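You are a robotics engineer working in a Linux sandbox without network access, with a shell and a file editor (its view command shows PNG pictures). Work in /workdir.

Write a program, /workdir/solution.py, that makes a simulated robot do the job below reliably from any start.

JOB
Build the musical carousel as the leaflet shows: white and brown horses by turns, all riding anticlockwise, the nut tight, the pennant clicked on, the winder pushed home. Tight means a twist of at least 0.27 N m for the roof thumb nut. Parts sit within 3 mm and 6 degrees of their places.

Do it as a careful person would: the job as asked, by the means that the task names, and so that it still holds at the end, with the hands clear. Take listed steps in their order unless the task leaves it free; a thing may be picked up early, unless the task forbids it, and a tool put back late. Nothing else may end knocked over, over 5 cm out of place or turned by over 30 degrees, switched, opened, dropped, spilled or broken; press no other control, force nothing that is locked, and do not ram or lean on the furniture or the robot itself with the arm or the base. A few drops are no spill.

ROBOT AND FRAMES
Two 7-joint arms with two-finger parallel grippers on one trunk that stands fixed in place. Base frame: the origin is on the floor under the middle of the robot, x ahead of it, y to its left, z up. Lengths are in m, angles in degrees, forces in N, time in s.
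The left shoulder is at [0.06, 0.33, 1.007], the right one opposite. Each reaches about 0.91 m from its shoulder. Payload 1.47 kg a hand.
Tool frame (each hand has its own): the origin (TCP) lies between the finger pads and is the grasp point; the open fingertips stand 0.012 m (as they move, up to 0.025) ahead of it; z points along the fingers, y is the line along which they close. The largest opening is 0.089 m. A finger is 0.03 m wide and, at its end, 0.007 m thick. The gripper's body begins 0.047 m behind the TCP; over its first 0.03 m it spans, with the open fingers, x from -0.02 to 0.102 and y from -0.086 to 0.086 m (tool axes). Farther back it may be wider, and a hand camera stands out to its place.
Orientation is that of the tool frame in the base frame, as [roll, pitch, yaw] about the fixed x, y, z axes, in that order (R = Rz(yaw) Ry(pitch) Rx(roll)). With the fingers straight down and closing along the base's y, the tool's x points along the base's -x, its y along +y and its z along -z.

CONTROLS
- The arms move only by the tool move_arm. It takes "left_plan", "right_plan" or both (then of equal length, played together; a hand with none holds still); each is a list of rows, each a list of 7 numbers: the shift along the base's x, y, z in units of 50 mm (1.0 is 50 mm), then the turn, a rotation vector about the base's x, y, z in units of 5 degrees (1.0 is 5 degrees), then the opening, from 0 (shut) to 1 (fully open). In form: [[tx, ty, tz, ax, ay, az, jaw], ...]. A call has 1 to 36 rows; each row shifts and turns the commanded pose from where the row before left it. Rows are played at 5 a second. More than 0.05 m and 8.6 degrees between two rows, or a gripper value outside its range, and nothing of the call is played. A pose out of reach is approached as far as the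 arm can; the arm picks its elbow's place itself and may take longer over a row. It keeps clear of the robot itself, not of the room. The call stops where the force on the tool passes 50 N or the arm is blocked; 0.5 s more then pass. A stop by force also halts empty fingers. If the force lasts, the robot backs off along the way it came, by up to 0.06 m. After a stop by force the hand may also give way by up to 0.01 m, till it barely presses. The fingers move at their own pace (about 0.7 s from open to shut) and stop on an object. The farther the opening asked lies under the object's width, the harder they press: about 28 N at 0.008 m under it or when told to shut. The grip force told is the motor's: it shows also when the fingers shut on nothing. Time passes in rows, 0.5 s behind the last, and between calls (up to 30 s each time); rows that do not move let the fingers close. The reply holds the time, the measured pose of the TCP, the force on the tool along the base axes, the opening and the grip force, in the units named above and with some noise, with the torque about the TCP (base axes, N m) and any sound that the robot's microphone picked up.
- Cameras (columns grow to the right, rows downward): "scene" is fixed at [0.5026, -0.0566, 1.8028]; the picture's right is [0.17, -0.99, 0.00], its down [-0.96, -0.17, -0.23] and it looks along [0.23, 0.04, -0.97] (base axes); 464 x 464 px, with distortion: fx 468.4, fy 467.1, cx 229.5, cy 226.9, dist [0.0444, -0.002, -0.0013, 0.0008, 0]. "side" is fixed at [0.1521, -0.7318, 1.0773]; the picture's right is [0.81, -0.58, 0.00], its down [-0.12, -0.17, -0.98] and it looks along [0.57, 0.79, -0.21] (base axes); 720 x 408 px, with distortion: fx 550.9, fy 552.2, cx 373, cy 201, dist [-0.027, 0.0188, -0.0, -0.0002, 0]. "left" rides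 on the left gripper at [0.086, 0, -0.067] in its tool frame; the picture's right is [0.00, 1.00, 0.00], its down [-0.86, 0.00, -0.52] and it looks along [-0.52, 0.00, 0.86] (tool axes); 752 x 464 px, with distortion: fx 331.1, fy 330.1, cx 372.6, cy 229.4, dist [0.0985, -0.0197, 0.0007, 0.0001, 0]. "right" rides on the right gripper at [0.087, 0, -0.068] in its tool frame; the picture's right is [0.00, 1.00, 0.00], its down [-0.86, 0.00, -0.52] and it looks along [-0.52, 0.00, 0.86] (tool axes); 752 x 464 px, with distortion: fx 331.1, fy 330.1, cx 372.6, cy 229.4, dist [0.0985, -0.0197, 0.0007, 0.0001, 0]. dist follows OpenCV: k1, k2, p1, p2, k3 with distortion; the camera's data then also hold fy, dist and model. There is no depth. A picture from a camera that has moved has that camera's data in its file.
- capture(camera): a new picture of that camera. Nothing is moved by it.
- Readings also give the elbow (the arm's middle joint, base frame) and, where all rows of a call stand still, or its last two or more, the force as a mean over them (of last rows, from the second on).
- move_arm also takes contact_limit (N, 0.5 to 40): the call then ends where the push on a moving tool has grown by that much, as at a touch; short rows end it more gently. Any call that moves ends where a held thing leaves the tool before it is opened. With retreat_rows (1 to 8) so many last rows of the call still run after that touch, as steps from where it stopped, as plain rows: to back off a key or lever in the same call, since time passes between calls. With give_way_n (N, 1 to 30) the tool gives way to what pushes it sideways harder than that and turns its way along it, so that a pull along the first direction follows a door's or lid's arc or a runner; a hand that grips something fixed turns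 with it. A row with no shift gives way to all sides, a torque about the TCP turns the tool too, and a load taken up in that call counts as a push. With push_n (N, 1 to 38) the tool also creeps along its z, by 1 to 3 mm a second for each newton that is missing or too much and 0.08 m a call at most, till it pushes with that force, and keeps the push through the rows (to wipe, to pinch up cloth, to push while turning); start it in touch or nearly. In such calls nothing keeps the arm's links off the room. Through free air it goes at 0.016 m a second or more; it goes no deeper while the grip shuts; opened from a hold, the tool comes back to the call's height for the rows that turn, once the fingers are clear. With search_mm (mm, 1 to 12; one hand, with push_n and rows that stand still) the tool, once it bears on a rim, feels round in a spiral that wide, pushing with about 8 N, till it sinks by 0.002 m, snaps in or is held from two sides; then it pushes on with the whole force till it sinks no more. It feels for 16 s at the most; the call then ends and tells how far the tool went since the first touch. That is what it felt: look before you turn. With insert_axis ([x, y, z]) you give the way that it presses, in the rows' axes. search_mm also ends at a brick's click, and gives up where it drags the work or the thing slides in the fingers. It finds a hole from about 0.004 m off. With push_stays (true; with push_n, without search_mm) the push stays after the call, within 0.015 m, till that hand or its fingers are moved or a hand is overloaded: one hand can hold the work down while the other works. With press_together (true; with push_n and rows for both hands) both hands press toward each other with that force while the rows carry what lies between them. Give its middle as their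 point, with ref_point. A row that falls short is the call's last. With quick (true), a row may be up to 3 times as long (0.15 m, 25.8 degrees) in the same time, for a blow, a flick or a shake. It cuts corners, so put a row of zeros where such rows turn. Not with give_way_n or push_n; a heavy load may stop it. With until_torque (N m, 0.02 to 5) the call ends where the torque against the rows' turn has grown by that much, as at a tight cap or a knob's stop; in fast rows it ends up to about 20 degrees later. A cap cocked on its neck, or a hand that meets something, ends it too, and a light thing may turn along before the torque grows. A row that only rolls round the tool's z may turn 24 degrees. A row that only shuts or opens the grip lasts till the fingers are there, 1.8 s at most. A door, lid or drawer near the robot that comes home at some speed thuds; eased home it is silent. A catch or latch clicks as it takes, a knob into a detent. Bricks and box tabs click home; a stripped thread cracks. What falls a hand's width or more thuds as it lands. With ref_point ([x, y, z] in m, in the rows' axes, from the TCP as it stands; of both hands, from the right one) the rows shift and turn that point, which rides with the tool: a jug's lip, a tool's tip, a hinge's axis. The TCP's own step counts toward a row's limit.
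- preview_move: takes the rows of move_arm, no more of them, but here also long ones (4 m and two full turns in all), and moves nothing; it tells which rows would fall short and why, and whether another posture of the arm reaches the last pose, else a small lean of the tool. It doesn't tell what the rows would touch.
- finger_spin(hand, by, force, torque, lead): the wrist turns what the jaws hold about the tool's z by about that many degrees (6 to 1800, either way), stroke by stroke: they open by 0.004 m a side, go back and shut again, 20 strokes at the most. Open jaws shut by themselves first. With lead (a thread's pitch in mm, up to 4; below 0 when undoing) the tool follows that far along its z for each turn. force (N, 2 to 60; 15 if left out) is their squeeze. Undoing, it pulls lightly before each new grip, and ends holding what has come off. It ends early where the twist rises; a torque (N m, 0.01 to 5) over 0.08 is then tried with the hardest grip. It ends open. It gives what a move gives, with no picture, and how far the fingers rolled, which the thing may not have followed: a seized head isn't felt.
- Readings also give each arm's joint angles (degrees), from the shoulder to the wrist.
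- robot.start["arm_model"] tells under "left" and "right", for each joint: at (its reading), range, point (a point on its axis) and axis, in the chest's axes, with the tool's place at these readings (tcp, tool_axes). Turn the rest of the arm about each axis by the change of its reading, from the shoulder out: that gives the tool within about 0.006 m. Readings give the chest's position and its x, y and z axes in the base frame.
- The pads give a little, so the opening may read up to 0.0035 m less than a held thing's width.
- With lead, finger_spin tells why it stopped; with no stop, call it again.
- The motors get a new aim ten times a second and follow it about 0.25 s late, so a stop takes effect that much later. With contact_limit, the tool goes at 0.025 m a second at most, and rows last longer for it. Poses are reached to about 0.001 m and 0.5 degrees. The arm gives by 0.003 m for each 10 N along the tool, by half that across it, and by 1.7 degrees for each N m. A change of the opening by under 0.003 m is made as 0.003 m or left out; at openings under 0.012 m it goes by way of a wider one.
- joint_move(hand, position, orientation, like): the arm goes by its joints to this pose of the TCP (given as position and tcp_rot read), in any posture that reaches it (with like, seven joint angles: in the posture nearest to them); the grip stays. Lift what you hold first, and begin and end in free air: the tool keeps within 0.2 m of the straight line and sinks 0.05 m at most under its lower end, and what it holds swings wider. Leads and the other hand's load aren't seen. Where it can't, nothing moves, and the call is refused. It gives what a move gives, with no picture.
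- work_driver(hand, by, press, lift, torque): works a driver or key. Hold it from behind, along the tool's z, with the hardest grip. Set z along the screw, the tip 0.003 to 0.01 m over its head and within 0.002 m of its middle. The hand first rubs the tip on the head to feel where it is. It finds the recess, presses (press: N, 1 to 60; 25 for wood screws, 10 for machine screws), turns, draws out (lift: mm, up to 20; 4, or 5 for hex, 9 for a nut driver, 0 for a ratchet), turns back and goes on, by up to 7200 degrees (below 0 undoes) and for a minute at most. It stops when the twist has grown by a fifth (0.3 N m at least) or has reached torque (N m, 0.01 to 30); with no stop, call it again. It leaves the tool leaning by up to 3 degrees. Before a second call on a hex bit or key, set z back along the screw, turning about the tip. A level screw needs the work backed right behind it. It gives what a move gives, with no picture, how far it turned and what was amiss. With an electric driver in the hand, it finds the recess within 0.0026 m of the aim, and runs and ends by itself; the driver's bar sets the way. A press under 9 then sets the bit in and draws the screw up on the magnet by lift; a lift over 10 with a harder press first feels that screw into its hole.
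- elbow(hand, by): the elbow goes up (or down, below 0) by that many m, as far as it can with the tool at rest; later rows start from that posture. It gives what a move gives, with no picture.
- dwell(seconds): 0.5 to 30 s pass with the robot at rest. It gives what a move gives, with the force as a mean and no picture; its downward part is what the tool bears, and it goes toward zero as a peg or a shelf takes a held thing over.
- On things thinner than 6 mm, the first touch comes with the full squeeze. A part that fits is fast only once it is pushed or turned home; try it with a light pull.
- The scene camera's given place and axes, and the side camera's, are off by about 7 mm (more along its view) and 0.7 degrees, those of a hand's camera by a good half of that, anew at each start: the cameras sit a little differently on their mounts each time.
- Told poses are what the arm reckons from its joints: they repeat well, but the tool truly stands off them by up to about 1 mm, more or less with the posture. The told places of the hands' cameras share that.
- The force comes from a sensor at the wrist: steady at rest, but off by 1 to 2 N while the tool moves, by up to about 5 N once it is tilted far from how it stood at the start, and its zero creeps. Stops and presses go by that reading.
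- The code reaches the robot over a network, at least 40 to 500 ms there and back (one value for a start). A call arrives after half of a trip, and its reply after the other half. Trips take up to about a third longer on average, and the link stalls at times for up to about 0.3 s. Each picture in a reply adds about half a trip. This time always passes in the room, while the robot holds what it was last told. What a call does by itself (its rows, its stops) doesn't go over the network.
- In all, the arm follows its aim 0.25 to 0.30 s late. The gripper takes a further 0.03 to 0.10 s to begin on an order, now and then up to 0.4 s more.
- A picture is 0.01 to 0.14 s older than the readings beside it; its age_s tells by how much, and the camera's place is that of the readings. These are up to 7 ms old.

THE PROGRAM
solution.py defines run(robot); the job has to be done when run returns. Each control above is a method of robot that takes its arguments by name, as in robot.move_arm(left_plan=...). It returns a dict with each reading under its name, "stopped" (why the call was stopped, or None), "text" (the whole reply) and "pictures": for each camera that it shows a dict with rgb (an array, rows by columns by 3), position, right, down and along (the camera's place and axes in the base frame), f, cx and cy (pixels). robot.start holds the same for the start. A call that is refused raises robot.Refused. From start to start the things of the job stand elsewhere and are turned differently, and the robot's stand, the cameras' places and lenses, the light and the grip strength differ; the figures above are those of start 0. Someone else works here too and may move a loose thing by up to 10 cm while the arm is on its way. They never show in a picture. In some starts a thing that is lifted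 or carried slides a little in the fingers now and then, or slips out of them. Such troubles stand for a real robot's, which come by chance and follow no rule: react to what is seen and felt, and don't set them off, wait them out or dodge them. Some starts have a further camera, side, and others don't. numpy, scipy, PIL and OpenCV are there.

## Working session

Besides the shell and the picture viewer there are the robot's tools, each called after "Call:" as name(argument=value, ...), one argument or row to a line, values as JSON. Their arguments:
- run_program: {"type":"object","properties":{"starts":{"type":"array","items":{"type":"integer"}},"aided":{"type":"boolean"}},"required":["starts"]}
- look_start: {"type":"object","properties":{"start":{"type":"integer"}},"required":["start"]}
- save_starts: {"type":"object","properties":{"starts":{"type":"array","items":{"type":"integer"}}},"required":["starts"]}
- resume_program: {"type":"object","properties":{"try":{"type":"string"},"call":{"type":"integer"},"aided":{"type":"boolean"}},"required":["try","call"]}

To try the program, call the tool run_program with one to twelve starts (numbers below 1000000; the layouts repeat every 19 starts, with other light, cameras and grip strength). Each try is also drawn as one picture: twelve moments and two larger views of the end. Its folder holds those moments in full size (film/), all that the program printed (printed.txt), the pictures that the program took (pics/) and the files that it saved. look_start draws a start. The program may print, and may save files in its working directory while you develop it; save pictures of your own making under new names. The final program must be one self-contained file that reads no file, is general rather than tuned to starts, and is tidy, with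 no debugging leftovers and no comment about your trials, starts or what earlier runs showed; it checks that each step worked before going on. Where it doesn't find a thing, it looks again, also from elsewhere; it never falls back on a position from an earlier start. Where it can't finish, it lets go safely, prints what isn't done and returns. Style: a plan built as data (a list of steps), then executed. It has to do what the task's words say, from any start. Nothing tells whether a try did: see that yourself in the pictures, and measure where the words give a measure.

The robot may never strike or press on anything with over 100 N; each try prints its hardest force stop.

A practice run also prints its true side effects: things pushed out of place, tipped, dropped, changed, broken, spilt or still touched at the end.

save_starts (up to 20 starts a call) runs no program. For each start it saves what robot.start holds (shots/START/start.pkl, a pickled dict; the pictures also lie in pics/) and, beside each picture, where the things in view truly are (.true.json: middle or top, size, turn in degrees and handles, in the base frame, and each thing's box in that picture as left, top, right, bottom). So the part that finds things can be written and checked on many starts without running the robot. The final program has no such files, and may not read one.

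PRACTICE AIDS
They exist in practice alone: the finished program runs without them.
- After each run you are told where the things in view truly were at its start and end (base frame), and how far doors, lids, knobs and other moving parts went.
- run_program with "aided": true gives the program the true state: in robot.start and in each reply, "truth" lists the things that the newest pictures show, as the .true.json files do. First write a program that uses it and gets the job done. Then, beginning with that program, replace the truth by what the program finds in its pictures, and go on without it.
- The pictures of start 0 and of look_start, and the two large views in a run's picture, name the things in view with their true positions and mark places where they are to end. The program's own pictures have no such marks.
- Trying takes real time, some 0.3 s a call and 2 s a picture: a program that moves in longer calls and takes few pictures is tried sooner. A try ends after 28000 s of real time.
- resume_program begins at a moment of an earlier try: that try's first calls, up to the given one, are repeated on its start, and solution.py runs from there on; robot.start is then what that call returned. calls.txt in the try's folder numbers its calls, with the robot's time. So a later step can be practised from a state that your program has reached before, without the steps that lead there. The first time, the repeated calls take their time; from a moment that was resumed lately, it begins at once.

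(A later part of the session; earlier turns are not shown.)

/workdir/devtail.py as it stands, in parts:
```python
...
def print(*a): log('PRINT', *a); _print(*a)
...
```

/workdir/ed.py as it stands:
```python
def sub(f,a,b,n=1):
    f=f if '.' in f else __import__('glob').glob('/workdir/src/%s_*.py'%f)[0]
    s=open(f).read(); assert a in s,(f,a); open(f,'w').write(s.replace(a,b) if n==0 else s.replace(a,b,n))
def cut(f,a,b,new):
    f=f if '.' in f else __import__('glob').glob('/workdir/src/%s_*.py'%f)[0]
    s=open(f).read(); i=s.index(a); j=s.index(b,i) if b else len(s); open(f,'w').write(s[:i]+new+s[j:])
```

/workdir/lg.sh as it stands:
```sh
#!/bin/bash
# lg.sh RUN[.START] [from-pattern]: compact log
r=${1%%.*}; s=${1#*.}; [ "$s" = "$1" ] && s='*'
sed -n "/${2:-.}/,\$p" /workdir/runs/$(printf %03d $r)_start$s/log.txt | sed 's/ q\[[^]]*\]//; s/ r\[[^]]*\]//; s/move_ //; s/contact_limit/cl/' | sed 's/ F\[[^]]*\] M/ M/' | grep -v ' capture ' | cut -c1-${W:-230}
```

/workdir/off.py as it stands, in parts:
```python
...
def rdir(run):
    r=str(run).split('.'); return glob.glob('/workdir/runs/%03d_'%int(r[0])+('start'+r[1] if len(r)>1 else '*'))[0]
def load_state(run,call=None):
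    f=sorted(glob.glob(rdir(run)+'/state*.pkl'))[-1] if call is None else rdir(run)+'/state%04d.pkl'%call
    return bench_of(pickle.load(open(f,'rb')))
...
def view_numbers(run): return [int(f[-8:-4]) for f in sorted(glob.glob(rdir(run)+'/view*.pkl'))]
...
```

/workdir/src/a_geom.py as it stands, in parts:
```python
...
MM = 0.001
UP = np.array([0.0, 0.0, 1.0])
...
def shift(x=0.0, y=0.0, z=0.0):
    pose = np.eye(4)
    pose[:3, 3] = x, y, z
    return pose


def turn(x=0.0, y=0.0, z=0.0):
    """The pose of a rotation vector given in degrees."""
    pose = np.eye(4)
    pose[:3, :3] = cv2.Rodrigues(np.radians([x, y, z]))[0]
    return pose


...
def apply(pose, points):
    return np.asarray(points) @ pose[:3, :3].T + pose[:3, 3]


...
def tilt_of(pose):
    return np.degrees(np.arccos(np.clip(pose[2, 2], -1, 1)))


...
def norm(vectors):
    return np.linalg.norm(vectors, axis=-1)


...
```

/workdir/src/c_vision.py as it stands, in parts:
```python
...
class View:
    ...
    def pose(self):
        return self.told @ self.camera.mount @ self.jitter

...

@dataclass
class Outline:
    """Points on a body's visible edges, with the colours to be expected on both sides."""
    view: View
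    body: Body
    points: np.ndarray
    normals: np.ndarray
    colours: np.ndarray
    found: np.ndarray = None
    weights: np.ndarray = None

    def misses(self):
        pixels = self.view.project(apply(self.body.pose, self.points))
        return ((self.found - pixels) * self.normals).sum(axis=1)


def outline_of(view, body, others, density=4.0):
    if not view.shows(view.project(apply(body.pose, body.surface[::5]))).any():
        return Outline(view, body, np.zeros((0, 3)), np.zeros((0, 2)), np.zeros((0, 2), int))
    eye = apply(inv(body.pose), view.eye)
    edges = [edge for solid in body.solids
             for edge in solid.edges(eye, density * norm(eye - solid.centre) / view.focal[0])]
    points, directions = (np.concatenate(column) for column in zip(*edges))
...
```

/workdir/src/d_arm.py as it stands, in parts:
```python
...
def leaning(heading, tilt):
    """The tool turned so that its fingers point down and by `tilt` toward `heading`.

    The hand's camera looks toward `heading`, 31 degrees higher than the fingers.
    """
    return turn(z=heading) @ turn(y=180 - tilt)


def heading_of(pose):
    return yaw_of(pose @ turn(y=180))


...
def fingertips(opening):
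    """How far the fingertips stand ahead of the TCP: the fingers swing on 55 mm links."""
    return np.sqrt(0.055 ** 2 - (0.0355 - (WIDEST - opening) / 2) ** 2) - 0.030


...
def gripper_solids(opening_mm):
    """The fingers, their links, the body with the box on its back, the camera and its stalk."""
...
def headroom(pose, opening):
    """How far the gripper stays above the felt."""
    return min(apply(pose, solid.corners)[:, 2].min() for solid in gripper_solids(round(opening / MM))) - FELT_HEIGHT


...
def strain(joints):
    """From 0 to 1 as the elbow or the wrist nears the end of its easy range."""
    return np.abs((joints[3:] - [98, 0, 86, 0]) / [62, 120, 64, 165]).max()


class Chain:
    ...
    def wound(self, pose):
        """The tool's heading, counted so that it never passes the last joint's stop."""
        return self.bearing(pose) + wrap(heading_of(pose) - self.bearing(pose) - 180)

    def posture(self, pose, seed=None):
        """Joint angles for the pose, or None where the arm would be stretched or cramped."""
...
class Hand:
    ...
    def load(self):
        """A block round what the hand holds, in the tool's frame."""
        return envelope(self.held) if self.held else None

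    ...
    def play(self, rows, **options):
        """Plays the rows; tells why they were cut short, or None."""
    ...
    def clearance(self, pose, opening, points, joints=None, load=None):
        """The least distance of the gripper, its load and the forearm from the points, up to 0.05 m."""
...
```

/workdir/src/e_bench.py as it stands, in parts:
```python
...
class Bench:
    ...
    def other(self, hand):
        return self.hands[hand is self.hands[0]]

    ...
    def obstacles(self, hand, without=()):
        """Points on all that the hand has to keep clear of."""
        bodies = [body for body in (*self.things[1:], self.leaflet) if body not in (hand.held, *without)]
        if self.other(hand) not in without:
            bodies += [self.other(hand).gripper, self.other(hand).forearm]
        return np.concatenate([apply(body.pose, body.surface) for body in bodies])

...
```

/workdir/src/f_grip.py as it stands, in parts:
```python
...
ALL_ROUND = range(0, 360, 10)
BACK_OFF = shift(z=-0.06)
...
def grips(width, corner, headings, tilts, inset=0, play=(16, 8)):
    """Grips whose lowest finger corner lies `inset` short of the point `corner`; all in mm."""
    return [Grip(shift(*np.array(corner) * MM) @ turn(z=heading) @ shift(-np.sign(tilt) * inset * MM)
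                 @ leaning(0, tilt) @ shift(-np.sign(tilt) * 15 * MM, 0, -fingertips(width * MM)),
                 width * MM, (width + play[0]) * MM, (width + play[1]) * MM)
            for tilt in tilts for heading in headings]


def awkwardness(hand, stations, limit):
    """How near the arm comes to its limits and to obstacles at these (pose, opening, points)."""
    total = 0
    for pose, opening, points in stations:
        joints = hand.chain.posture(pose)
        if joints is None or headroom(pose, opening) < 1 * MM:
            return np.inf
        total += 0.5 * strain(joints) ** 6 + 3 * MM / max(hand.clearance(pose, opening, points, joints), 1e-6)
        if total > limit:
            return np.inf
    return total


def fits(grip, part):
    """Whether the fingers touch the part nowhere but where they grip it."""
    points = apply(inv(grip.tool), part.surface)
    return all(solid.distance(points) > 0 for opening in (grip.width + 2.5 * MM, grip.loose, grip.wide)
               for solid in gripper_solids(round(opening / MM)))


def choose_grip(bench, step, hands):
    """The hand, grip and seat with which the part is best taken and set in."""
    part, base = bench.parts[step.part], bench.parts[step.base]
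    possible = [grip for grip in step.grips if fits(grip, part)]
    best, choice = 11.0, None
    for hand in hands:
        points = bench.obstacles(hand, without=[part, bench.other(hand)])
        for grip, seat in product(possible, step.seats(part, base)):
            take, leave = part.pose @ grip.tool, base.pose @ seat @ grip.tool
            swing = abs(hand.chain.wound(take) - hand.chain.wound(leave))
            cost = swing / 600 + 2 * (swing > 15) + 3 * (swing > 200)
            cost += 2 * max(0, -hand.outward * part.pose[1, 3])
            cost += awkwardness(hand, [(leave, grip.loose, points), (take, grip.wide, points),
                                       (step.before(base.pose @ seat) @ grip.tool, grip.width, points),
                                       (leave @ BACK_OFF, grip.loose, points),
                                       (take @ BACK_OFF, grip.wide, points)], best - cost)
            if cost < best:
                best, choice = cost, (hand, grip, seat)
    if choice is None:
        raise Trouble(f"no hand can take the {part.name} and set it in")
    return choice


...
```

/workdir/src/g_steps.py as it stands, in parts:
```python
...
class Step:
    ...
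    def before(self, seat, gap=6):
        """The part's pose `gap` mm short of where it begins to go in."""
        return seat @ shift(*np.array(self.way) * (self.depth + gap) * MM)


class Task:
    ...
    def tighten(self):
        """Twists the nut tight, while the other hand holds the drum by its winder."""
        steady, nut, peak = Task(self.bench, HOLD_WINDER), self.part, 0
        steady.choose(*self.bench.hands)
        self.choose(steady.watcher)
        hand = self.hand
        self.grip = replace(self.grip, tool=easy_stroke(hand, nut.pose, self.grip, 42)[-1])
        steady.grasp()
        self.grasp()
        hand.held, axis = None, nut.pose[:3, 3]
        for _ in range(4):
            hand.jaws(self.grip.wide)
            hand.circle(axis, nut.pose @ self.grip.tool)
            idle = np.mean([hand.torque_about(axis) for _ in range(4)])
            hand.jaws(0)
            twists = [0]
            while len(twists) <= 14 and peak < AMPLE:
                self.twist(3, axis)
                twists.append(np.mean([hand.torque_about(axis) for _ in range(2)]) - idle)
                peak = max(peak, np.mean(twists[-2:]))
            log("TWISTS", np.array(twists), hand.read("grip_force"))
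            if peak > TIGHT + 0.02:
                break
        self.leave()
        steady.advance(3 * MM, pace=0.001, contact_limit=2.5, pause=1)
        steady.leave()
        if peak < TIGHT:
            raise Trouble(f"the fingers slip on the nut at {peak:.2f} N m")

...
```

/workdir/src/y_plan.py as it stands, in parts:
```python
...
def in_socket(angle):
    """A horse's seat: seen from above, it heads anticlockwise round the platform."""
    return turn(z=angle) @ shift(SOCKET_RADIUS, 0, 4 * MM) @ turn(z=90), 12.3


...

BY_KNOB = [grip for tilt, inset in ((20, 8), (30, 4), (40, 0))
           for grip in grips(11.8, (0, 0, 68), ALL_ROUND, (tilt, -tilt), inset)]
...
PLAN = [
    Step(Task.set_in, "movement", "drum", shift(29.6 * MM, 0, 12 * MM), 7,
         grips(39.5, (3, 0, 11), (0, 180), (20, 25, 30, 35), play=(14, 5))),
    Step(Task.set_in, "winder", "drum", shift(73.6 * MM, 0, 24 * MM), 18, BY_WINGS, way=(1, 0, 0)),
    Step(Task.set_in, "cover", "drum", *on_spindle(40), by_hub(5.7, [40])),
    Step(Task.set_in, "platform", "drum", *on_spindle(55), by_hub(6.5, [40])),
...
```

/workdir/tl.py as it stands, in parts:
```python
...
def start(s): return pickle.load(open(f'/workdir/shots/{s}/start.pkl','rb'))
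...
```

```bash
cd /workdir && for r in 21 22 23; do echo == $r; W=250 ./lg.sh $r | grep -E "until_torque|finge" | grep -v "until_torque': 0.1[02]" | sed "s/'ref_point': \[[^]]*\],*//; s/'insert_axis': \[[^]]*\],*//" | tail -8; done; for d in runs/03[02]_start* runs/027*; do echo -n "$d: "; grep -oE "w(39|28|23|12|11|0)\.[0-9] g[12][0-9]" $d/log.txt | sed 's/\.[0-9]//' | awk '{s[$1]+=substr($2,2);n[$1]++} END{for(k in s) printf "%s %.1f  ",k,s[k]/n[k]; print ""}'; done; sed -n '/^@guarded/,$p' runs/023_start0/solution.py | cut -c1-240; grep -v '^ #' runs/023_start0/log.txt | cut -c1-220 | head -20
```

```text
== 21
== 22
 #514 finge l n0 {'by': 10, 'force': 60, 'torque': 0.4} t1052 p[698.7 -8.2 976.6] M[0.51 -0.37 -0.58] T[0.1 0.06 0.01] w35.5 g0
  | fingers rolled: 10.0
== 23
 #565 finge l n0 {'by': 40, 'force': 60, 'torque': 0.5} t1116 p[698.9 -7.1 977.4] M[0.58 -0.66 -0.18] T[0.1 0.08 0.01] w36.3 g0
  | fingers rolled: 40.0
runs/030_start0: w11 20.4  w12 21.7  w23 27.9  w28 23.8  
runs/030_start3: w28 22.5  
runs/030_start5: 
runs/032_start3: w0 22.1  w28 22.2  
runs/032_start4: w0 22.2  w28 22.7  
runs/032_start6: w0 22.2  w28 22.5  
runs/032_start7: 
runs/032_start9: w0 22.2  
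runs/027_start0: w28 22.3  
runs/027_start1: w28 22.6  
runs/027_start2: 
runs/027_start4: w11 20.4  w28 24.7  
@guarded
def run(robot):
    b = Bench(begin(robot))
    st = PLAN[10]; p = b.parts[st.part]; base = b.parts[st.base]; h, o = b.hands; g = st.grips[0]
    def twist():
        F = h.read('mean force') if 'left_mean force' in h.reply else h.read('force')
        return (h.read('ft_torque') + np.cross(h.pose[:3, 3] - p.pose[:3, 3], F))[2]
    def zero():
        R = []
        for _ in range(3): h.jaws(0.034); R.append(twist())
        return np.mean(R)
    for tilt, inset, z in ((-25, 6, 1), (-40, 2, 1), (-40, 0, 6), (-60, -10, -2), (-80, -20, -1)):
        g = grips(23.6, (0, 0, z), [0], [tilt], inset=inset)[0]
        at = shift(*p.pose[:3, 3]) @ turn(z=175) @ g.tool
        h.move(shift(z=0.03) @ at, pause=1); h.move(shift(z=0.03) @ at, pause=1); b.look(h, base); at = shift(*p.pose[:3, 3]) @ turn(z=175) @ g.tool
        if h.move(at, pace=0.01, pause=1, contact_limit=3): break
        h.settle(at); t0 = zero()
        h.jaws(0); R = []; W = []
        for i in range(14):
            h.play([[0, 0, 0, 0, 0, -3 / 5]] + [STILL] * 2, ref_point=(p.pose[:3, 3] - h.pose[:3, 3]).tolist()); R.append(twist()); W.append(h.width * 1000)
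        F, G = h.read('force'), h.read('grip_force'); t1 = zero(); R = np.array(R) - np.linspace(t0, t1, 14)
        log('RES', tilt, inset, z, R, round(R[2:12].mean(), 3), F, G, np.array(W))
        h.jaws(0.04); h.move(shift(z=0.03) @ h.pose, pause=1); b.look(h, base); truth('nut', 'l drum', 'l roof')
    g = grips(23.6, (0, 0, 0), [0], [-16], inset=12)[0]
    at = shift(*p.pose[:3, 3]) @ turn(z=155) @ g.tool @ turn(z=-18)
    h.move(shift(z=0.03) @ at, pause=1); h.move(shift(z=0.03) @ at, pause=1); h.move(at, pace=0.01, pause=1); h.settle(at); h.jaws(0.032); checkpoint('spin')
    h.take_in(b.robot.finger_spin(hand='left', by=40, force=60, torque=0.5))
    b.look(h, base); truth('nut', 'l drum', 'l roof')
RES -25 6 1 [0.19 0.14 0.14 0.08 0.09 0.22 0.24 0.33 0.3 0.28 0.24 0.22 0.17 0.11] 0.215 [-0.4 -0.6 -0.1] 27.8 [24.2 24.2 24.2 23.8 23.8 23. 23. 23.8 23.8 23.8 24.2 24.2 24.2 24.2]
TRUTH carousel drum [0.701, -0.011, 0.854] yaw -95.0 tilt 0 z[0.749, 0.96]; carousel roof [0.701, -0.01, 0.928] yaw -96.0 tilt 0 z[0.908, 0.948]; roof thumb nut [0.701, -0.009, 0.961] yaw -41.0 tilt 0 z[0.949, 0.973];
RES -40 2 1 [0.25 0.19 0.16 0.14 0.12 0.05 0.16 0.29 0.29 0.3 0.24 0.24 0.19 0.13] 0.2 [1.2 0.8 -1. ] 28.0 [24.2 24.2 24.2 24.2 23.8 23.8 23. 23. 23.8 23.8 24.2 24.2 24.2 24.2]
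TRUTH carousel drum [0.703, -0.011, 0.854] yaw -97.0 tilt 0 z[0.749, 0.96]; carousel roof [0.703, -0.01, 0.928] yaw -97.0 tilt 0 z[0.908, 0.948]; roof thumb nut [0.703, -0.01, 0.961] yaw -43.0 tilt 0 z[0.949, 0.973];
RES -40 0 6 [0.28 0.21 0.16 0.15 0.04 0.06 0.11 0.21 0.3 0.31 0.3 0.27 0.21 0.2 ] 0.192 [2.7 -2.9 -0.1] 27.7 [24.2 24.2 24.2 24.2 23.8 23.8 23. 23. 23.8 23.8 23.8 24.2 24.2 24.2]
TRUTH carousel drum [0.703, -0.011, 0.854] yaw -97.0 tilt 0 z[0.749, 0.96]; carousel roof [0.703, -0.01, 0.928] yaw -97.0 tilt 0 z[0.908, 0.948]; roof thumb nut [0.703, -0.009, 0.961] yaw -42.0 tilt 0 z[0.949, 0.973];
RES -60 -10 -2 [0.23 0.19 0.16 0.13 0.08 0.07 0.25 0.3 0.37 0.41 0.31 0.14 0.21 0.2 ] 0.222 [2.5 -0.6 -0.6] 27.7 [23.8 23.8 23.8 23.8 23.8 23. 23. 22.6 23. 23. 23. 23.8 23.8 23.8]
TRUTH carousel drum [0.703, -0.011, 0.854] yaw -97.0 tilt 0 z[0.749, 0.96]; carousel roof [0.703, -0.01, 0.928] yaw -97.0 tilt 0 z[0.908, 0.948]; roof thumb nut [0.703, -0.009, 0.961] yaw -46.0 tilt 0 z[0.949, 0.973];
RES -80 -20 -1 [0.3 0.25 0.22 0.18 0.15 0.16 0.06 0.15 0.23 0.39 0.3 0.26 0.23 0.18] 0.21 [2.5 0.1 -0.2] 27.9 [23. 23. 23.8 23.8 23.8 23. 23. 22.6 22.6 22.6 23. 23. 23.8 23.8]
TRUTH carousel drum [0.703, -0.011, 0.854] yaw -97.0 tilt 0 z[0.749, 0.96]; carousel roof [0.704, -0.01, 0.928] yaw -98.0 tilt 0 z[0.908, 0.948]; roof thumb nut [0.704, -0.009, 0.961] yaw -46.0 tilt 0 z[0.949, 0.973];
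CHECKPOINT 564 spin cpu 6
  | fingers rolled: 40.0
  | strokes: 1
TRUTH carousel drum [0.704, -0.011, 0.854] yaw -97.0 tilt 0 z[0.749, 0.96]; carousel roof [0.704, -0.01, 0.928] yaw -98.0 tilt 0 z[0.908, 0.948]; roof thumb nut [0.704, -0.009, 0.961] yaw -47.0 tilt 0 z[0.949, 0.973];
```

```bash
cd /workdir && grep -n -B4 "CHECKPOINT.*trouble" runs/030_start0/log.txt | sed -n 7,20p | cut -c1-330; grep -B7 "lined roof" runs/030_start0/log.txt | cut -c1-250; W=170 ./lg.sh 30.0 'STEP tighten' | sed -n '14,60p' | grep "dwell l" | cut -c1-140
```

```text
458- #305 move_ r n2 t660 p[756.9 -292. 803.6] r[-179.7 40. -120.7] F[0.1 -0.2 -0.2] T[0.03 -0.01 0.01] w40.2 g0 q[-150 -64 123 82 98 75 70]
459- #306 move_ r n2 t662 p[756.9 -292. 803.7] r[-179.7 40. -120.7] F[0.4 0. 0. ] M[0.13 -0.1 -0.14] T[-0.02 0. 0.02] w24.2 g23 q[-150 -64 123 82 98 75 70]
460- #307 move_ r n4 t663 p[756.8 -291.9 829.1] r[-179.7 40. -120.6] F[0. 0. -1.2] T[0.03 -0.04 -0.01] w24.2 g23 q[-149 -62 121 82 96 76 71]
461- #308 move_ r n18 t665 p[734.9 -236.8 894.7] r[-179.6 39.9 -120.9] F[0.2 -0.6 -0.8] T[0.09 -0.02 0.03] w14.8 g0 q[-138 -53 116 90 92 75 77] STOP stopped in row 4 (right hand): the held thing left the tool; the commanded pose is now the measured one
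462:CHECKPOINT 308 trouble cpu 80
--
503- #339 move_ r n2 t746 p[753.6 -279.8 804.6] r[-179.8 39.9 -90.8] F[-0.1 0.3 -0.3] T[-0.01 0. -0.01] w40.2 g0 q[-169 -71 133 51 82 91 60]
504- #340 move_ r n2 t748 p[753.6 -279.8 804.6] r[-179.8 39.9 -90.8] F[-0.1 0.4 -0.3] M[0.03 0.2 -0.31] T[-0.03 -0.01 0. ] w24.2 g23 q[-169 -71 133 51 82 91 60]
505- #341 move_ r n4 t749 p[753.2 -279.5 829.9] r[-179.8 39.8 -90.8] F[-0.1 0.2 -1.1] T[0.01 -0.01 -0.01] w24.2 g23 q[-169 -69 132 51 82 93 62]
506- #342 move_ r n18 t751 p[735. -207.3 922.8] r[-179.8 39.8 -90.9] F[0.3 0.1 -0.6] T[0.03 0.03 0.01] w14.8 g0 q[-158 -56 131 60 77 93 68] STOP stopped in row 5 (right hand): the held thing left the tool; the commanded pose is now the measured one
507:CHECKPOINT 342 trouble cpu 91
TRUE roof [0.743, -0.236, 0.769] off [-0.62 0.63 0.65] yaw -94.0 believed 26.0 tilt 0 [0.749, 0.789]
 #372 move_ r n3 t830 p[741. -264.6 830.4] r[-180. 39.7 -94. ] F[0.1 0.4 -0.4] T[-0.01 0.01 0. ] w40.2 g0 q[-163 -63 134 63 79 88 61]
 #373 move_ r n7 {'contact_limit': 4} t832 p[743.5 -242.6 804.5] r[179.9 40.3 -94.1] F[0.1 0.2 -0.5] T[0.01 0. 0. ] w40.2 g0 q[-163 -64 137 63 80 84 60]
 #374 move_ r n2 t833 p[742.5 -242.4 804.5] r[179.9 40.3 -94.1] F[0.1 0.3 -0.5] T[0.01 0. 0. ] w40.2 g0 q[-162 -64 137 64 80 84 60]
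 #375 move_ r n2 t834 p[742.6 -242.4 804.5] r[179.9 40.3 -94.1] F[0.1 0.4 -0.3] M[0.15 0.33 -0.36] T[-0.02 0.01 -0.01] w24.2 g23 q[-162 -64 137 64 79 84 60]
 #376 move_ r n4 t836 p[742.5 -243.3 830.2] r[179.9 40.2 -94.1] F[-0.1 0.6 -1. ] T[-0.03 -0.02 -0.02] w24.2 g24 q[-162 -62 136 64 79 86 62]
 #377 move_ r n17 t840 p[704.4 -16.7 1021.2] r[-179.8 40.5 -91.1] F[0.2 0.4 -1.2] M[0.37 0.61 -1.25] T[0.01 0.01 0.01] w24.2 g23 q[-143 -49 134 57 74 86 88]
CHECKPOINT 377 lined roof cpu 101
 #568 dwell l n0 {'seconds': 0.5} t1203 p[702.8 -6.8 972.9] M[0.43 -0.82 0.07] T[0.1 0.03 0.03] w39.4 g0
 #569 dwell l n0 {'seconds': 0.5} t1204 p[702.8 -6.8 972.9] M[0.43 -0.83 0.06] T[0.11 0.04 0.02] w39.4 g0
 #570 dwell l n0 {'seconds': 0.5} t1205 p[702.8 -6.8 972.9] M[0.45 -0.82 0.08] T[0.12 0.06 0. ] w39.4 g0
 #571 dwell l n0 {'seconds': 0.5} t1206 p[702.8 -6.8 972.9] M[0.46 -0.81 0.07] T[0.1 0.03 0.02] w39.4 g0
 #574 dwell l n0 {'seconds': 0.5} t1210 p[703. -6.8 972.9] M[2.47 -1.33 -0.12] T[0.09 0.07 0.22] w23.0 g28
 #575 dwell l n0 {'seconds': 0.5} t1211 p[702.9 -6.8 972.9] M[2.8 -1.09 0.06] T[0.09 0.08 0.19] w23.0 g28
 #577 dwell l n0 {'seconds': 0.5} t1214 p[703.5 -6.5 972.8] M[0.15 -1.38 0.01] T[0.13 0.12 0.18] w23.0 g28
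 #578 dwell l n0 {'seconds': 0.5} t1215 p[703.5 -6.5 972.8] M[0.12 -1.56 0.01] T[0.13 0.13 0.17] w23.0 g28
 #580 dwell l n0 {'seconds': 0.5} t1217 p[703.7 -6.4 972.8] M[2.2 -1.53 -0.05] T[0.15 0.04 0.29] w23.0 g28
 #581 dwell l n0 {'seconds': 0.5} t1218 p[703.6 -6.4 972.8] M[2.55 -1.36 0.02] T[0.13 0.03 0.23] w23.0 g28
 #583 dwell l n0 {'seconds': 0.5} t1221 p[703.8 -6.4 972.8] M[2.84 -1.06 -0.22] T[0.11 0.02 0.29] w23.0 g28
 #584 dwell l n0 {'seconds': 0.5} t1222 p[703.8 -6.3 972.8] M[2.94 -0.95 -0.21] T[0.12 0.01 0.23] w23.0 g28
 #586 dwell l n0 {'seconds': 0.5} t1224 p[704. -6.3 972.9] M[2.73 -0.56 0.11] T[0.09 -0.01 0.27] w23.8 g28
 #587 dwell l n0 {'seconds': 0.5} t1225 p[704. -6.3 972.9] M[2.75 -0.55 0.06] T[0.09 0. 0.24] w23.8 g27
 #589 dwell l n0 {'seconds': 0.5} t1228 p[704. -6. 972.9] M[2.79 -0.41 -0.16] T[0.11 -0.03 0.23] w23.8 g28
 #590 dwell l n0 {'seconds': 0.5} t1229 p[704. -6. 972.9] M[2.8 -0.4 -0.15] T[0.11 -0.02 0.22] w23.8 g28
```

```bash
cd /workdir && cat > t11.py <<'E'
"""feasibility of all steps for drum offsets"""
from off import *
import off
def trial(x,y,yaw,steps=None):
    b=load_state('32.3',25); d=b.parts['drum']; d.pose=shift(x,y,d.pose[2,3])@turn(z=yaw); out=[]
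    for st in PLAN:
        p=b.parts[st.part]
        if p.parent: continue
        if steps is None or any(s in st.part for s in steps):
          t=time.time()
          try:
            h,g,seat=choose_grip(b,st,b.hands); leave=b.parts[st.base].pose@seat@g.tool
            pts=b.obstacles(h,without=[p,b.other(h)])
            out.append('%s %s h%.0f t%.0f z%.0f s%.2f c%.1f (%.0fs)'%(st.part[:9],h.side[0],heading_of(g.tool),(180-tilt_of(g.tool))*np.sign(-g.tool[2,0]),min(apply(g.tool,s.corners)[:,2].min() for s in gripper_solids(round(g.width/MM))[:1])/MM,strain(h.chain.posture(st.before(b.parts[st.base].pose@seat)@g.tool)),h.clearance(leave,g.loose,pts)/MM,time.time()-t))
          except Trouble as e: out.append(st.part+' NONE')
        p.parent,p.local=b.parts[st.base],st.seat
    print(x,y,yaw,'; '.join(out))
if __name__=='__main__':
  for x,y,yaw in ((0.71,0,-90),(0.71,0.015,-90),(0.72,0.03,-88),(0.70,-0.02,-93)): trial(x,y,yaw,sys.argv[1:] or None)
E
python t11.py; python - <<'E'
import json,glob
for i in range(19):
    d=json.load(open('/workdir/shots/%d/pics/000_scene.true.json'%i))['things']
    print(i,[(t['centre'][:2],t['yaw']) for t in d if t['name'] in('carousel drum','carousel leaflet')],end='; ')
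E
```

```text
0.71 0 -90 movement r h180 t25 z11 s0.56 c4.1 (0s); winder r h180 t25 z-11 s0.50 c6.8 (0s); cover l h30 t40 z6 s0.73 c9.1 (0s); platform l h90 t40 z7 s0.69 c6.6 (0s); first brown horse NONE; first whi r h-30 t-40 z68 s0.65 c14.6 (1s); second wh r h-150 t-20 z68 s0.67 c9.5 (1s); second br r h40 t40 z68 s0.59 c12.9 (1s); column r h180 t40 z68 s0.92 c13.0 (1s); roof r h-30 t40 z27 s0.72 c13.1 (1s); nut r h-90 t-25 z2 s0.51 c4.6 (0s); pennant r h170 t35 z3 s0.65 c4.0 (0s)
0.71 0.015 -90 movement r h180 t25 z11 s0.57 c4.1 (0s); winder r h180 t25 z-11 s0.51 c6.8 (0s); cover l h30 t40 z6 s0.72 c9.1 (0s); platform l h90 t40 z7 s0.66 c6.6 (0s); first brown horse NONE; first whi r h-20 t-40 z68 s0.53 c12.3 (1s); second wh r h-150 t-20 z68 s0.66 c9.5 (1s); second br r h40 t40 z68 s0.68 c12.9 (1s); column r h180 t40 z68 s0.98 c13.0 (1s); roof r h-30 t40 z27 s0.73 c13.1 (1s); nut l h-60 t-25 z2 s0.73 c4.6 (0s); pennant r h170 t35 z3 s0.66 c4.0 (0s)
0.72 0.03 -88 movement r h180 t25 z11 s0.75 c4.1 (0s); winder r h180 t25 z-11 s0.55 c6.8 (0s); cover l h30 t40 z6 s0.70 c9.1 (0s); platform l h90 t40 z7 s0.66 c6.6 (0s); first brown horse NONE; first whi r h-20 t-40 z68 s0.62 c12.3 (1s); second wh r h-150 t-20 z68 s0.62 c9.5 (1s); second br r h160 t40 z68 s0.73 c12.3 (1s); column r h150 t35 z68 s0.81 c9.3 (1s); roof r h-30 t40 z27 s0.74 c13.1 (1s); nut l h-60 t-25 z2 s0.73 c4.5 (0s); pennant r h170 t35 z3 s0.79 c4.0 (0s)
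0.7 -0.02 -93 movement r h180 t25 z11 s0.56 c4.1 (0s); winder NONE; cover l h120 t40 z6 s0.59 c9.1 (0s); platform l h90 t40 z7 s0.72 c6.6 (0s); first bro r h0 t40 z68 s0.73 c4.4 (1s); first whi r h-30 t-40 z68 s0.56 c14.6 (1s); second wh r h-150 t-20 z68 s0.71 c9.5 (1s); second br r h40 t40 z68 s0.51 c12.9 (1s); column r h180 t40 z68 s0.74 c12.8 (1s); roof r h-30 t40 z27 s0.74 c13.1 (1s); nut r h-120 t-25 z2 s0.63 c4.6 (0s); pennant r h170 t35 z3 s0.64 c4.0 (0s)
0 [([0.704, -0.012], -91.0)]; 1 [([0.707, 0.003], -90.0)]; 2 [([0.704, 0.017], -92.0)]; 3 [([0.71, -0.002], -90.0)]; 4 [([0.706, -0.018], -91.0)]; 5 [([0.71, -0.002], -90.0)]; 6 [([0.71, -0.002], -90.0)]; 7 [([0.71, -0.002], -90.0)]; 8 [([0.712, -0.008], -90.0)]; 9 [([0.706, -0.008], -92.0)]; 10 [([0.708, 0.017], -90.0)]; 11 [([0.71, -0.002], -90.0)]; 12 [([0.709, 0.016], -90.0)]; 13 [([0.71, -0.002], -90.0)]; 14 [([0.71, 0.014], -91.0)]; 15 [([0.705, -0.013], -92.0)]; 16 [([0.714, 0.016], -90.0)]; 17 [([0.701, 0.003], -92.0)]; 18 [([0.704, 0.007], -91.0)]; 
```

```bash
cd /workdir && cat > t12.py <<'E'
from off import *
def table(name,x,y,yaw,G=None,top=14):
    b=load_state('32.3',25); d=b.parts['drum']; d.pose=shift(x,y,d.pose[2,3])@turn(z=yaw)
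    for st in PLAN:
        p=b.parts[st.part]; base=b.parts[st.base]
        if st.part==name: break
        p.parent,p.local=base,st.seat
    R=[]
    for h in b.hands:
        pts=b.obstacles(h,without=[p,b.other(h)])
        for g in G or st.grips:
            if not fits(g,p): continue
            take,leave=p.pose@g.tool,base.pose@st.seat@g.tool; row=[]
            for pose,o in [(leave,g.loose),(take,g.wide),(st.before(base.pose@st.seat)@g.tool,g.width),(leave@BACK_OFF,g.loose),(take@BACK_OFF,g.wide)]:
                j=h.chain.posture(pose); row.append((9 if j is None else strain(j),min(h.clearance(pose,o,pts,j),headroom(pose,o)+.003)/MM))
            row=np.array(row); swing=abs(h.chain.wound(take)-h.chain.wound(leave))
            R.append((row[:,1].min()-20*(row[:,0]>1).sum(),'%s h%.0f t%.0f z%.0f sw%.0f'%(h.side[0],heading_of(g.tool),(180-tilt_of(g.tool))*np.sign(-g.tool[2,0]),apply(g.tool,gripper_solids(round(g.width/MM))[0].corners)[:,2].min()/MM,swing),row[:,0],row[:,1].round()))
    for r in sorted(R,key=lambda r:-r[0])[:top]: print(*r[1:])
if __name__=='__main__':
    table('first brown horse',0.71,0.015,-90,top=8); print()
    G=[g for z in (72,76,80) for t,i in ((0,0),(10,11),(20,8),(30,4),(40,0),(50,0)) for g in grips(11.8,(0,0,z),ALL_ROUND,{t,-t},i)]
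    table('first brown horse',0.71,0.015,-90,G,16); print()
    table('winder',0.70,-0.02,-93,top=4)
E
python t12.py
```

```text
r h170 t-40 z68 sw179 [0.72 0.79 0.74 0.63 9.  ] [-2. 21. -0. 22. 33.]
r h-10 t40 z68 sw181 [0.72 0.68 0.74 0.63 9.  ] [-2. 21. -0. 22. 19.]
r h-10 t30 z68 sw181 [0.95 0.5  9.   0.89 0.72] [-5. 25. -5. 20. 28.]
r h170 t-30 z68 sw179 [0.95 0.78 9.   0.89 0.76] [-5. 25. -5. 20. 50.]
r h-20 t30 z68 sw181 [0.72 0.66 0.74 0.71 9.  ] [-11.  30. -11.  18.  29.]
r h160 t-30 z68 sw179 [0.71 0.81 0.74 0.63 9.  ] [-11.  30. -11.  18.  50.]
r h-30 t30 z68 sw181 [0.78 0.85 0.78 0.77 9.  ] [-15.  35. -15.  14.  32.]
r h150 t-30 z68 sw179 [0.63 0.85 0.6  0.58 9.  ] [-15.  35. -15.  14.  50.]

r h0 t50 z76 sw181 [0.91 0.61 0.94 0.86 0.92] [10. 15. 11. 27. 12.]
r h0 t50 z80 sw181 [0.91 0.61 0.95 0.86 0.93] [10. 17. 13. 27. 15.]
r h180 t-50 z80 sw179 [0.91 0.77 0.95 0.86 0.93] [10. 13. 13. 27. 13.]
r h180 t-50 z76 sw179 [0.91 0.77 0.93 0.86 0.93] [10. 10. 11. 27. 10.]
r h0 t50 z72 sw181 [0.9  0.6  0.93 0.85 0.92] [ 9. 13. 12. 27. 10.]
r h180 t-50 z72 sw179 [0.9  0.77 0.93 0.85 0.92] [ 9.  7. 12. 27.  7.]
r h-40 t20 z72 sw181 [0.91 0.61 0.91 0.91 0.98] [-11.  38.  -5.   9.  50.]
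r h140 t-20 z72 sw179 [0.82 0.9  0.88 0.76 0.98] [-11.  38.  -5.   9.  50.]
r h-10 t50 z72 sw181 [0.59 1.   0.6  0.51 9.  ] [ 4. 12.  6. 24. 12.]
r h170 t-50 z72 sw179 [0.59 1.   0.6  0.58 9.  ] [ 4. 12.  6. 24. 12.]
r h-10 t40 z72 sw181 [0.72 0.68 0.75 0.64 9.  ] [-0. 24. -1. 22. 19.]
r h170 t-40 z72 sw179 [0.72 0.78 0.75 0.64 9.  ] [-0. 24. -1. 22. 35.]
r h-10 t40 z76 sw181 [0.73 0.69 0.75 0.64 9.  ] [-1. 26.  1. 23. 19.]
r h170 t-40 z76 sw179 [0.73 0.78 0.75 0.64 9.  ] [-1. 26.  1. 23. 38.]
r h-10 t40 z80 sw181 [0.73 0.69 0.76 0.65 9.  ] [-2. 28.  3. 23. 20.]
r h170 t-40 z80 sw179 [0.73 0.78 0.76 0.65 9.  ] [-2. 28.  3. 23. 41.]

r h180 t25 z-11 sw3 [0.57 0.83 0.56 0.52 0.7 ] [  7.   8. -11.  20.  22.]
r h180 t35 z-11 sw3 [0.54 0.65 0.52 0.46 0.58] [ -7.  -4. -14.   9.  -9.]
l h180 t25 z-11 sw3 [9.   0.45 9.   9.   0.57] [  7.   8. -11.  20.  22.]
l h180 t35 z-11 sw3 [9.   0.61 9.   9.   0.81] [ -7.  -4. -14.   9.  -9.]
```

```bash
cd /workdir && python - <<'E'
from ed import *
cut('f','@dataclass\nclass Grip','def awkwardness','''@dataclass
class Grip:
    """The tool's pose in the part's frame, the part's width there, and the openings to take and leave it.

    A grip that holds less surely than the others has a `cost`.
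    """
    tool: np.ndarray
    width: float
    wide: float
    loose: float
    cost: float


def grips(width, corner, headings, tilts, inset=0, play=(16, 8), cost=0):
    """Grips whose lowest finger corner lies `inset` short of the point `corner`; all in mm."""
    return [Grip(shift(*np.array(corner) * MM) @ turn(z=heading) @ shift(-np.sign(tilt) * inset * MM)
                 @ leaning(0, tilt) @ shift(-np.sign(tilt) * 15 * MM, 0, -fingertips(width * MM)),
                 width * MM, (width + play[0]) * MM, (width + play[1]) * MM, cost)
            for tilt in tilts for heading in headings]


''')
sub('f','cost = swing / 600 +','cost = grip.cost + swing / 600 +')
sub('f','best, choice = 11.0, None','best, choice = 13.0, None')
cut('y','BY_KNOB =','HOLD_WINDER','''BY_KNOB = [grip for height, tilt, inset in ((68, 20, 8), (68, 30, 4), (68, 40, 0), (69, 45, 0), (70, 50, 0),
                                            (76, 20, 8), (76, 35, 2), (76, 50, 0))
           for grip in grips(11.8, (0, 0, height), ALL_ROUND, (tilt, -tilt), inset, cost=(height - 68) / 3)]
BY_WINGS = [grip for x, z, tilt in ((27, -9, 8), (26, -10, 16), (24, -11, 25), (21.5, -11, 35))
            for grip in grips(28, (x, 0, z), [180], [tilt])]
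''')
E
python t11.py
```

```text
0.71 0 -90 movement r h180 t25 z11 s0.56 c4.1 (0s); winder r h180 t25 z-11 s0.50 c6.8 (0s); cover l h30 t40 z6 s0.73 c9.1 (0s); platform l h90 t40 z7 s0.69 c6.6 (0s); first bro r h0 t45 z69 s0.96 c7.7 (3s); first whi r h-30 t-40 z68 s0.65 c14.6 (3s); second wh r h-150 t-20 z68 s0.67 c9.5 (3s); second br r h40 t40 z68 s0.59 c12.9 (3s); column r h180 t40 z68 s0.92 c13.0 (1s); roof r h-30 t40 z27 s0.72 c13.1 (1s); nut r h-90 t-25 z2 s0.51 c4.6 (0s); pennant r h170 t35 z3 s0.65 c4.0 (0s)
0.71 0.015 -90 movement r h180 t25 z11 s0.57 c4.1 (0s); winder r h180 t25 z-11 s0.51 c6.8 (0s); cover l h30 t40 z6 s0.72 c9.1 (0s); platform l h90 t40 z7 s0.66 c6.6 (0s); first bro r h0 t50 z70 s0.93 c10.5 (3s); first whi r h-20 t-40 z68 s0.53 c12.3 (3s); second wh r h-150 t-20 z68 s0.66 c9.5 (3s); second br r h40 t40 z68 s0.68 c12.9 (3s); column r h180 t40 z68 s0.98 c13.0 (1s); roof r h-30 t40 z27 s0.73 c13.1 (1s); nut l h-60 t-25 z2 s0.73 c4.6 (0s); pennant r h170 t35 z3 s0.66 c4.0 (0s)
0.72 0.03 -88 movement r h180 t25 z11 s0.75 c4.1 (0s); winder r h180 t25 z-11 s0.55 c6.8 (0s); cover l h30 t40 z6 s0.70 c9.1 (0s); platform l h90 t40 z7 s0.66 c6.6 (0s); first brown horse NONE; first whi r h-20 t-40 z68 s0.62 c12.3 (3s); second wh r h-150 t-20 z68 s0.62 c9.5 (3s); second br r h160 t40 z68 s0.73 c12.3 (3s); column r h150 t35 z68 s0.81 c9.3 (1s); roof r h-30 t40 z27 s0.74 c13.1 (1s); nut l h-60 t-25 z2 s0.73 c4.5 (0s); pennant r h170 t35 z3 s0.79 c4.0 (0s)
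0.7 -0.02 -93 movement r h180 t25 z11 s0.56 c4.1 (0s); winder NONE; cover l h120 t40 z6 s0.59 c9.1 (0s); platform l h90 t40 z7 s0.72 c6.6 (0s); first bro r h0 t40 z68 s0.73 c4.4 (3s); first whi r h-30 t-40 z68 s0.56 c14.6 (3s); second wh r h-150 t-20 z68 s0.71 c9.5 (3s); second br r h40 t40 z68 s0.51 c12.9 (3s); column r h180 t40 z68 s0.74 c12.8 (1s); roof r h-30 t40 z27 s0.74 c13.1 (1s); nut r h-120 t-25 z2 s0.63 c4.6 (0s); pennant r h170 t35 z3 s0.64 c4.0 (0s)
```

```bash
cd /workdir && python - <<'E'
from t12 import *
b=load_state('32.3',25); print(b.robot.start['arm_model']['right']['range'])
h=b.hands[1]
for x in (0.70,0.71,0.72,0.73):
  for t in (40,45,50):
    g=grips(11.8,(0,0,69),[0],[t])[0]; leave=shift(x,0.015,0.749)@turn(z=-90)@shift(z=0.055)@in_socket(90)[0]@g.tool
    import off; s0=off.strain; off.strain=lambda j:0
    j=h.chain.posture(shift(z=0.018)@leave); off.strain=s0
    print(x,t,j if j is None else j.round(), norm(apply(leave,-0.247*UP)-h.chain.points[1]))
table('winder',0.70,-0.02,-93,top=4)
table('column',0.71,0.015,-90,top=8)
E
grep -h -E "move_" runs/0[23]*/log.txt | grep -oE "q\[[^]]*\]" | tr -d 'q[]' | python -c "
import sys,numpy as np
a=np.array([[float(x) for x in l.split()] for l in sys.stdin if len(l.split())==7]); print(a.min(0),a.max(0))"; grep -h "out of reach" runs/0[123]*/log.txt | cut -c1-200 | head -3
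```

```text
[[-175.0, 175.0], [-116.0, 118.0], [-175.0, 175.0], [-3.0, 181.0], [-175.0, 175.0], [-95.0, 178.0], [-175.0, 175.0]]
0.7 40 [16. 62.  0. 39. 41. 71. 95.] 0.7144090922157482
0.7 45 [15. 60.  0. 45. 47. 69. 90.] 0.7082458795581953
0.7 50 [14. 59.  0. 49. 53. 68. 85.] 0.7029928454073967
0.71 40 None 0.7240066788645871
0.71 45 [15. 66.  0. 34. 46. 73. 93.] 0.7179258637987362
0.71 50 [14. 63.  0. 41. 52. 71. 88.] 0.7127441761908602
0.72 40 None 0.73361501555007
0.72 45 None 0.7276145036426649
0.72 50 [13. 74.  0. 22. 50. 76. 94.] 0.7225023049748617
0.73 40 None 0.7432336853510674
0.73 45 None 0.7373114578732394
0.73 50 None 0.7322669599906771
r h180 t25 z-11 sw3 [0.57 0.83 0.56 0.52 0.7 ] [  7.   8. -11.  20.  22.]
r h180 t35 z-11 sw3 [0.54 0.65 0.52 0.46 0.58] [ -7.  -4. -14.   9.  -9.]
r h180 t8 z-9 sw3 [0.63 9.   0.62 0.64 9.  ] [ 6. 11.  8. 32. 30.]
r h180 t16 z-10 sw3 [0.58 9.   0.57 0.58 9.  ] [ 6. 10.  0. 27. 22.]
r h180 t40 z68 sw0 [0.57 0.36 0.98 0.57 0.36] [13. 50. 50. 14. 50.]
r h150 t30 z68 sw0 [0.77 0.74 0.83 0.77 0.64] [10. 50. 50. 14. 50.]
r h60 t35 z68 sw0 [0.59 0.99 0.99 0.59 0.92] [ 9. 50. 50. 14. 50.]
r h150 t35 z68 sw0 [0.79 0.72 0.8  0.74 0.63] [ 9. 50. 50. 14. 50.]
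r h60 t40 z68 sw0 [0.55 0.97 0.81 0.55 0.92] [ 7. 50. 50. 14. 50.]
l h30 t40 z68 sw0 [0.84 0.93 0.74 0.78 0.99] [ 7. 50. 50. 14. 50.]
r h150 t40 z68 sw0 [0.85 0.69 0.76 0.8  0.61] [ 7. 50. 50. 14. 50.]
r h180 t35 z68 sw0 [0.63 0.37 9.   0.64 0.38] [12. 50. 50. 14. 50.]
[-175.  -87. -135.   37.  -87.  -66. -160.] [166.  68. 153. 133.  98. 102. 146.]
  | left hand out of reach, approached as far as the arm can: row 27 (row 27: the arm would meet the other arm; short by 0.009 m and 3.0 degrees)
  | left hand out of reach, approached as far as the arm can: row 1 (row 1: the arm would meet the other arm; short by 0.02 m and 7.0 degrees)
  | right hand out of reach, approached as far as the arm can: row 3 (row 3: the arm would meet the other arm; short by 0.007 m and 0.0 degrees)
```

```bash
cd /workdir && python - <<'E'
from off import *
for run in ('30.0','27.4','27.0','18','17'):
    out=[];last=None
    for n in view_numbers(run):
        d=pickle.load(open(rdir(run)+'/view%04d.pkl'%n,'rb'))
        for x in d['truth']:
            if 'winder' in x['name'] and x['centre'][1]<0 and x['centre'][2]<0.78:
                k=(x['tilt'],round(1000*(x['foot_top_z'][1]-x['foot_top_z'][0])),x['yaw'])
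                if k!=last: out.append('#%d t%.0f tilt%d h%d y%d'%(n,d['state']['readings']['time'],*k))
                last=k
    print(run,'; '.join(out))
E
grep -h "LEFT winder" -A1 runs/0[23]*/log.txt | cut -c1-150
```

```text
30.0 #56 t150 tilt1 h7 y-91; #61 t155 tilt0 h7 y-90; #72 t168 tilt2 h7 y-91; #549 t1163 tilt2 h7 y-89; #560 t1192 tilt2 h7 y-88; #767 t1439 tilt1 h7 y-89; #772 t1444 tilt6 h11 y-90; #795 t1488 tilt6 h11 y-91; #801 t1497 tilt7 h11 y-91
27.4 #62 t156 tilt1 h6 y-91; #67 t161 tilt0 h6 y-91; #74 t171 tilt3 h9 y-92; #116 t274 tilt4 h8 y-91; #127 t289 tilt2 h7 y-90
27.0 #64 t162 tilt1 h7 y-90; #71 t172 tilt3 h9 y-91; #112 t274 tilt2 h7 y-90; #121 t283 tilt3 h7 y-90; #122 t283 tilt3 h8 y-90; #126 t289 tilt1 h6 y-91; #138 t304 tilt3 h8 y-92
18 #226 t552 tilt3 h8 y-93; #246 t595 tilt3 h9 y-93
17 #124 t319 tilt2 h7 y-93; #141 t358 tilt2 h8 y-93; #170 t414 tilt3 h8 y-93; #193 t462 tilt3 h9 y-93; #243 t583 tilt5 h10 y-93
LEFT winder [2.99 -0.41 -0.65 | -0.89 1.60 yaw -0.45] dru 84/700 cov 75/36 pla 82/60 roo 74/194 col 74/140 mov 77/141 fwhor 82/10 swhor 62/361 fbhor 6
TRUE winder [0.703, -0.084, 0.773] off [0.42 0.22 0.5 ] yaw -91.0 believed -91.3 tilt 3 [0.768, 0.777]
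--
LEFT winder [4.94 -0.24 -0.99 | -0.72 1.36 yaw 0.00] dru 84/764 cov 93/20 pla 78/44 roo 76/189 col 75/140 mov 75/100 fwhor 89/8 swhor 70/364 fbhor 61/
TRUE winder [0.699, -0.086, 0.772] off [0.44 0.29 -0.15] yaw -92.0 believed -91.5 tilt 3 [0.768, 0.776]
--
LEFT winder [2.79 0.03 -0.94 | 2.51 1.57 yaw -0.19] dru 85/710 cov 78/37 pla 68/66 roo 76/195 col 72/144 mov 72/148 swhor 74/397 fbhor 68/420 sbhor 74
TRUE winder [0.707, -0.069, 0.772] off [-0.09 -0.13 -0.08] yaw -90.0 believed -90.1 tilt 5 [0.768, 0.777]
--
LEFT winder [2.98 0.13 -1.24 | -4.34 -0.50 yaw -0.58] dru 83/747 cov 99/24 pla 68/48 roo 78/189 col 76/136 mov 70/90 swhor 78/363 fbhor 64/492 sbhor 7
TRUE winder [0.708, -0.072, 0.772] off [0.32 -0.37 0.22] yaw -89.0 believed -89.6 tilt 12 [0.766, 0.779]
--
LEFT winder [2.49 -0.25 -0.79 | 0.01 1.13 yaw -0.45] dru 80/729 cov 75/43 pla 73/56 roo 73/199 col 61/149 mov 67/160 swhor 63/407 fbhor 62/474 sbhor 7
TRUE winder [0.703, -0.089, 0.773] off [-0.19 0.25 0.34] yaw -92.0 believed -92.1 tilt 3 [0.768, 0.777]
--
LEFT winder [1.84 -0.18 -0.68 | -0.99 1.55 yaw 0.20] dru 79/756 cov 81/26 pla 68/51 roo 68/201 col 63/151 mov 58/138 swhor 64/399 fbhor 66/454 sbhor 7
TRUE winder [0.704, -0.088, 0.773] off [0.14 -0.39 0.22] yaw -90.0 believed -90.2 tilt 2 [0.769, 0.776]
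--
LEFT winder [0.23 -0.32 -0.27 | -0.29 2.81 yaw 0.41] dru 84/710 cov 78/38 pla 81/62 roo 75/197 col 73/138 mov 80/142 fwhor 80/20 swhor 72/353 fbhor 66
TRUE winder [0.703, -0.084, 0.773] off [0.59 0.04 0.31] yaw -91.0 believed -90.6 tilt 2 [0.769, 0.776]
--
LEFT winder [-0.30 -0.31 -0.50 | 4.37 3.30 yaw 1.51] dru 83/291 cov 83/87 pla 82/118 roo 73/430 col 85/97 fwhor 52/50 swhor 72/259 sbhor 63/31 win 89/
TRUE winder [0.706, -0.084, 0.773] off [0.49 -0.17 0.6 ] yaw -90.0 believed -89.1 tilt 6 [0.767, 0.778]
--
LEFT winder [0.31 0.72 -0.79 | 0.10 0.42 yaw 0.59] dru 21/774 cov 57/39 pla 50/63 roo 79/193 col 71/141 mov 23/139 swhor 69/381 fbhor 63/309 sbhor 76/
TRUE winder [0.711, -0.06, 0.773] off [1.17 13.5 0.02] yaw -90.0 believed -89.8 tilt 2 [0.769, 0.776]
--
LEFT winder [0.80 0.36 -0.29 | -0.37 3.78 yaw -0.26] dru 64/792 cov 70/47 pla 47/73 roo 79/140 col 83/31 mov 68/111 fwhor 68/6 swhor 71/251 fbhor 54/2
TRUE winder [0.71, -0.06, 0.772] off [0.44 -0.55 -1.56] yaw -89.0 believed -90.0 tilt 2 [0.769, 0.776]
--
LEFT winder [-2.27 -0.30 -1.42 | -0.82 0.72 yaw -0.10] dru 41/745 cov 46/31 pla 62/59 roo 70/198 col 60/144 mov 50/142 fwhor 45/374 fbhor 58/420 sbhor
TRUE winder [0.708, -0.066, 0.773] off [-0.65 -0. 1.29] yaw -91.0 believed -91.0 tilt 3 [0.769, 0.777]
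--
LEFT winder [-0.39 -0.34 -0.30 | -0.25 2.56 yaw -0.31] dru 78/803 cov 75/68 pla 47/35 roo 83/129 col 91/61 mov 65/128 fwhor 70/223 fbhor 50/314 win 70
TRUE winder [0.71, -0.064, 0.773] off [0.49 -0.43 0.19] yaw -93.0 believed -92.6 tilt 2 [0.769, 0.776]
```

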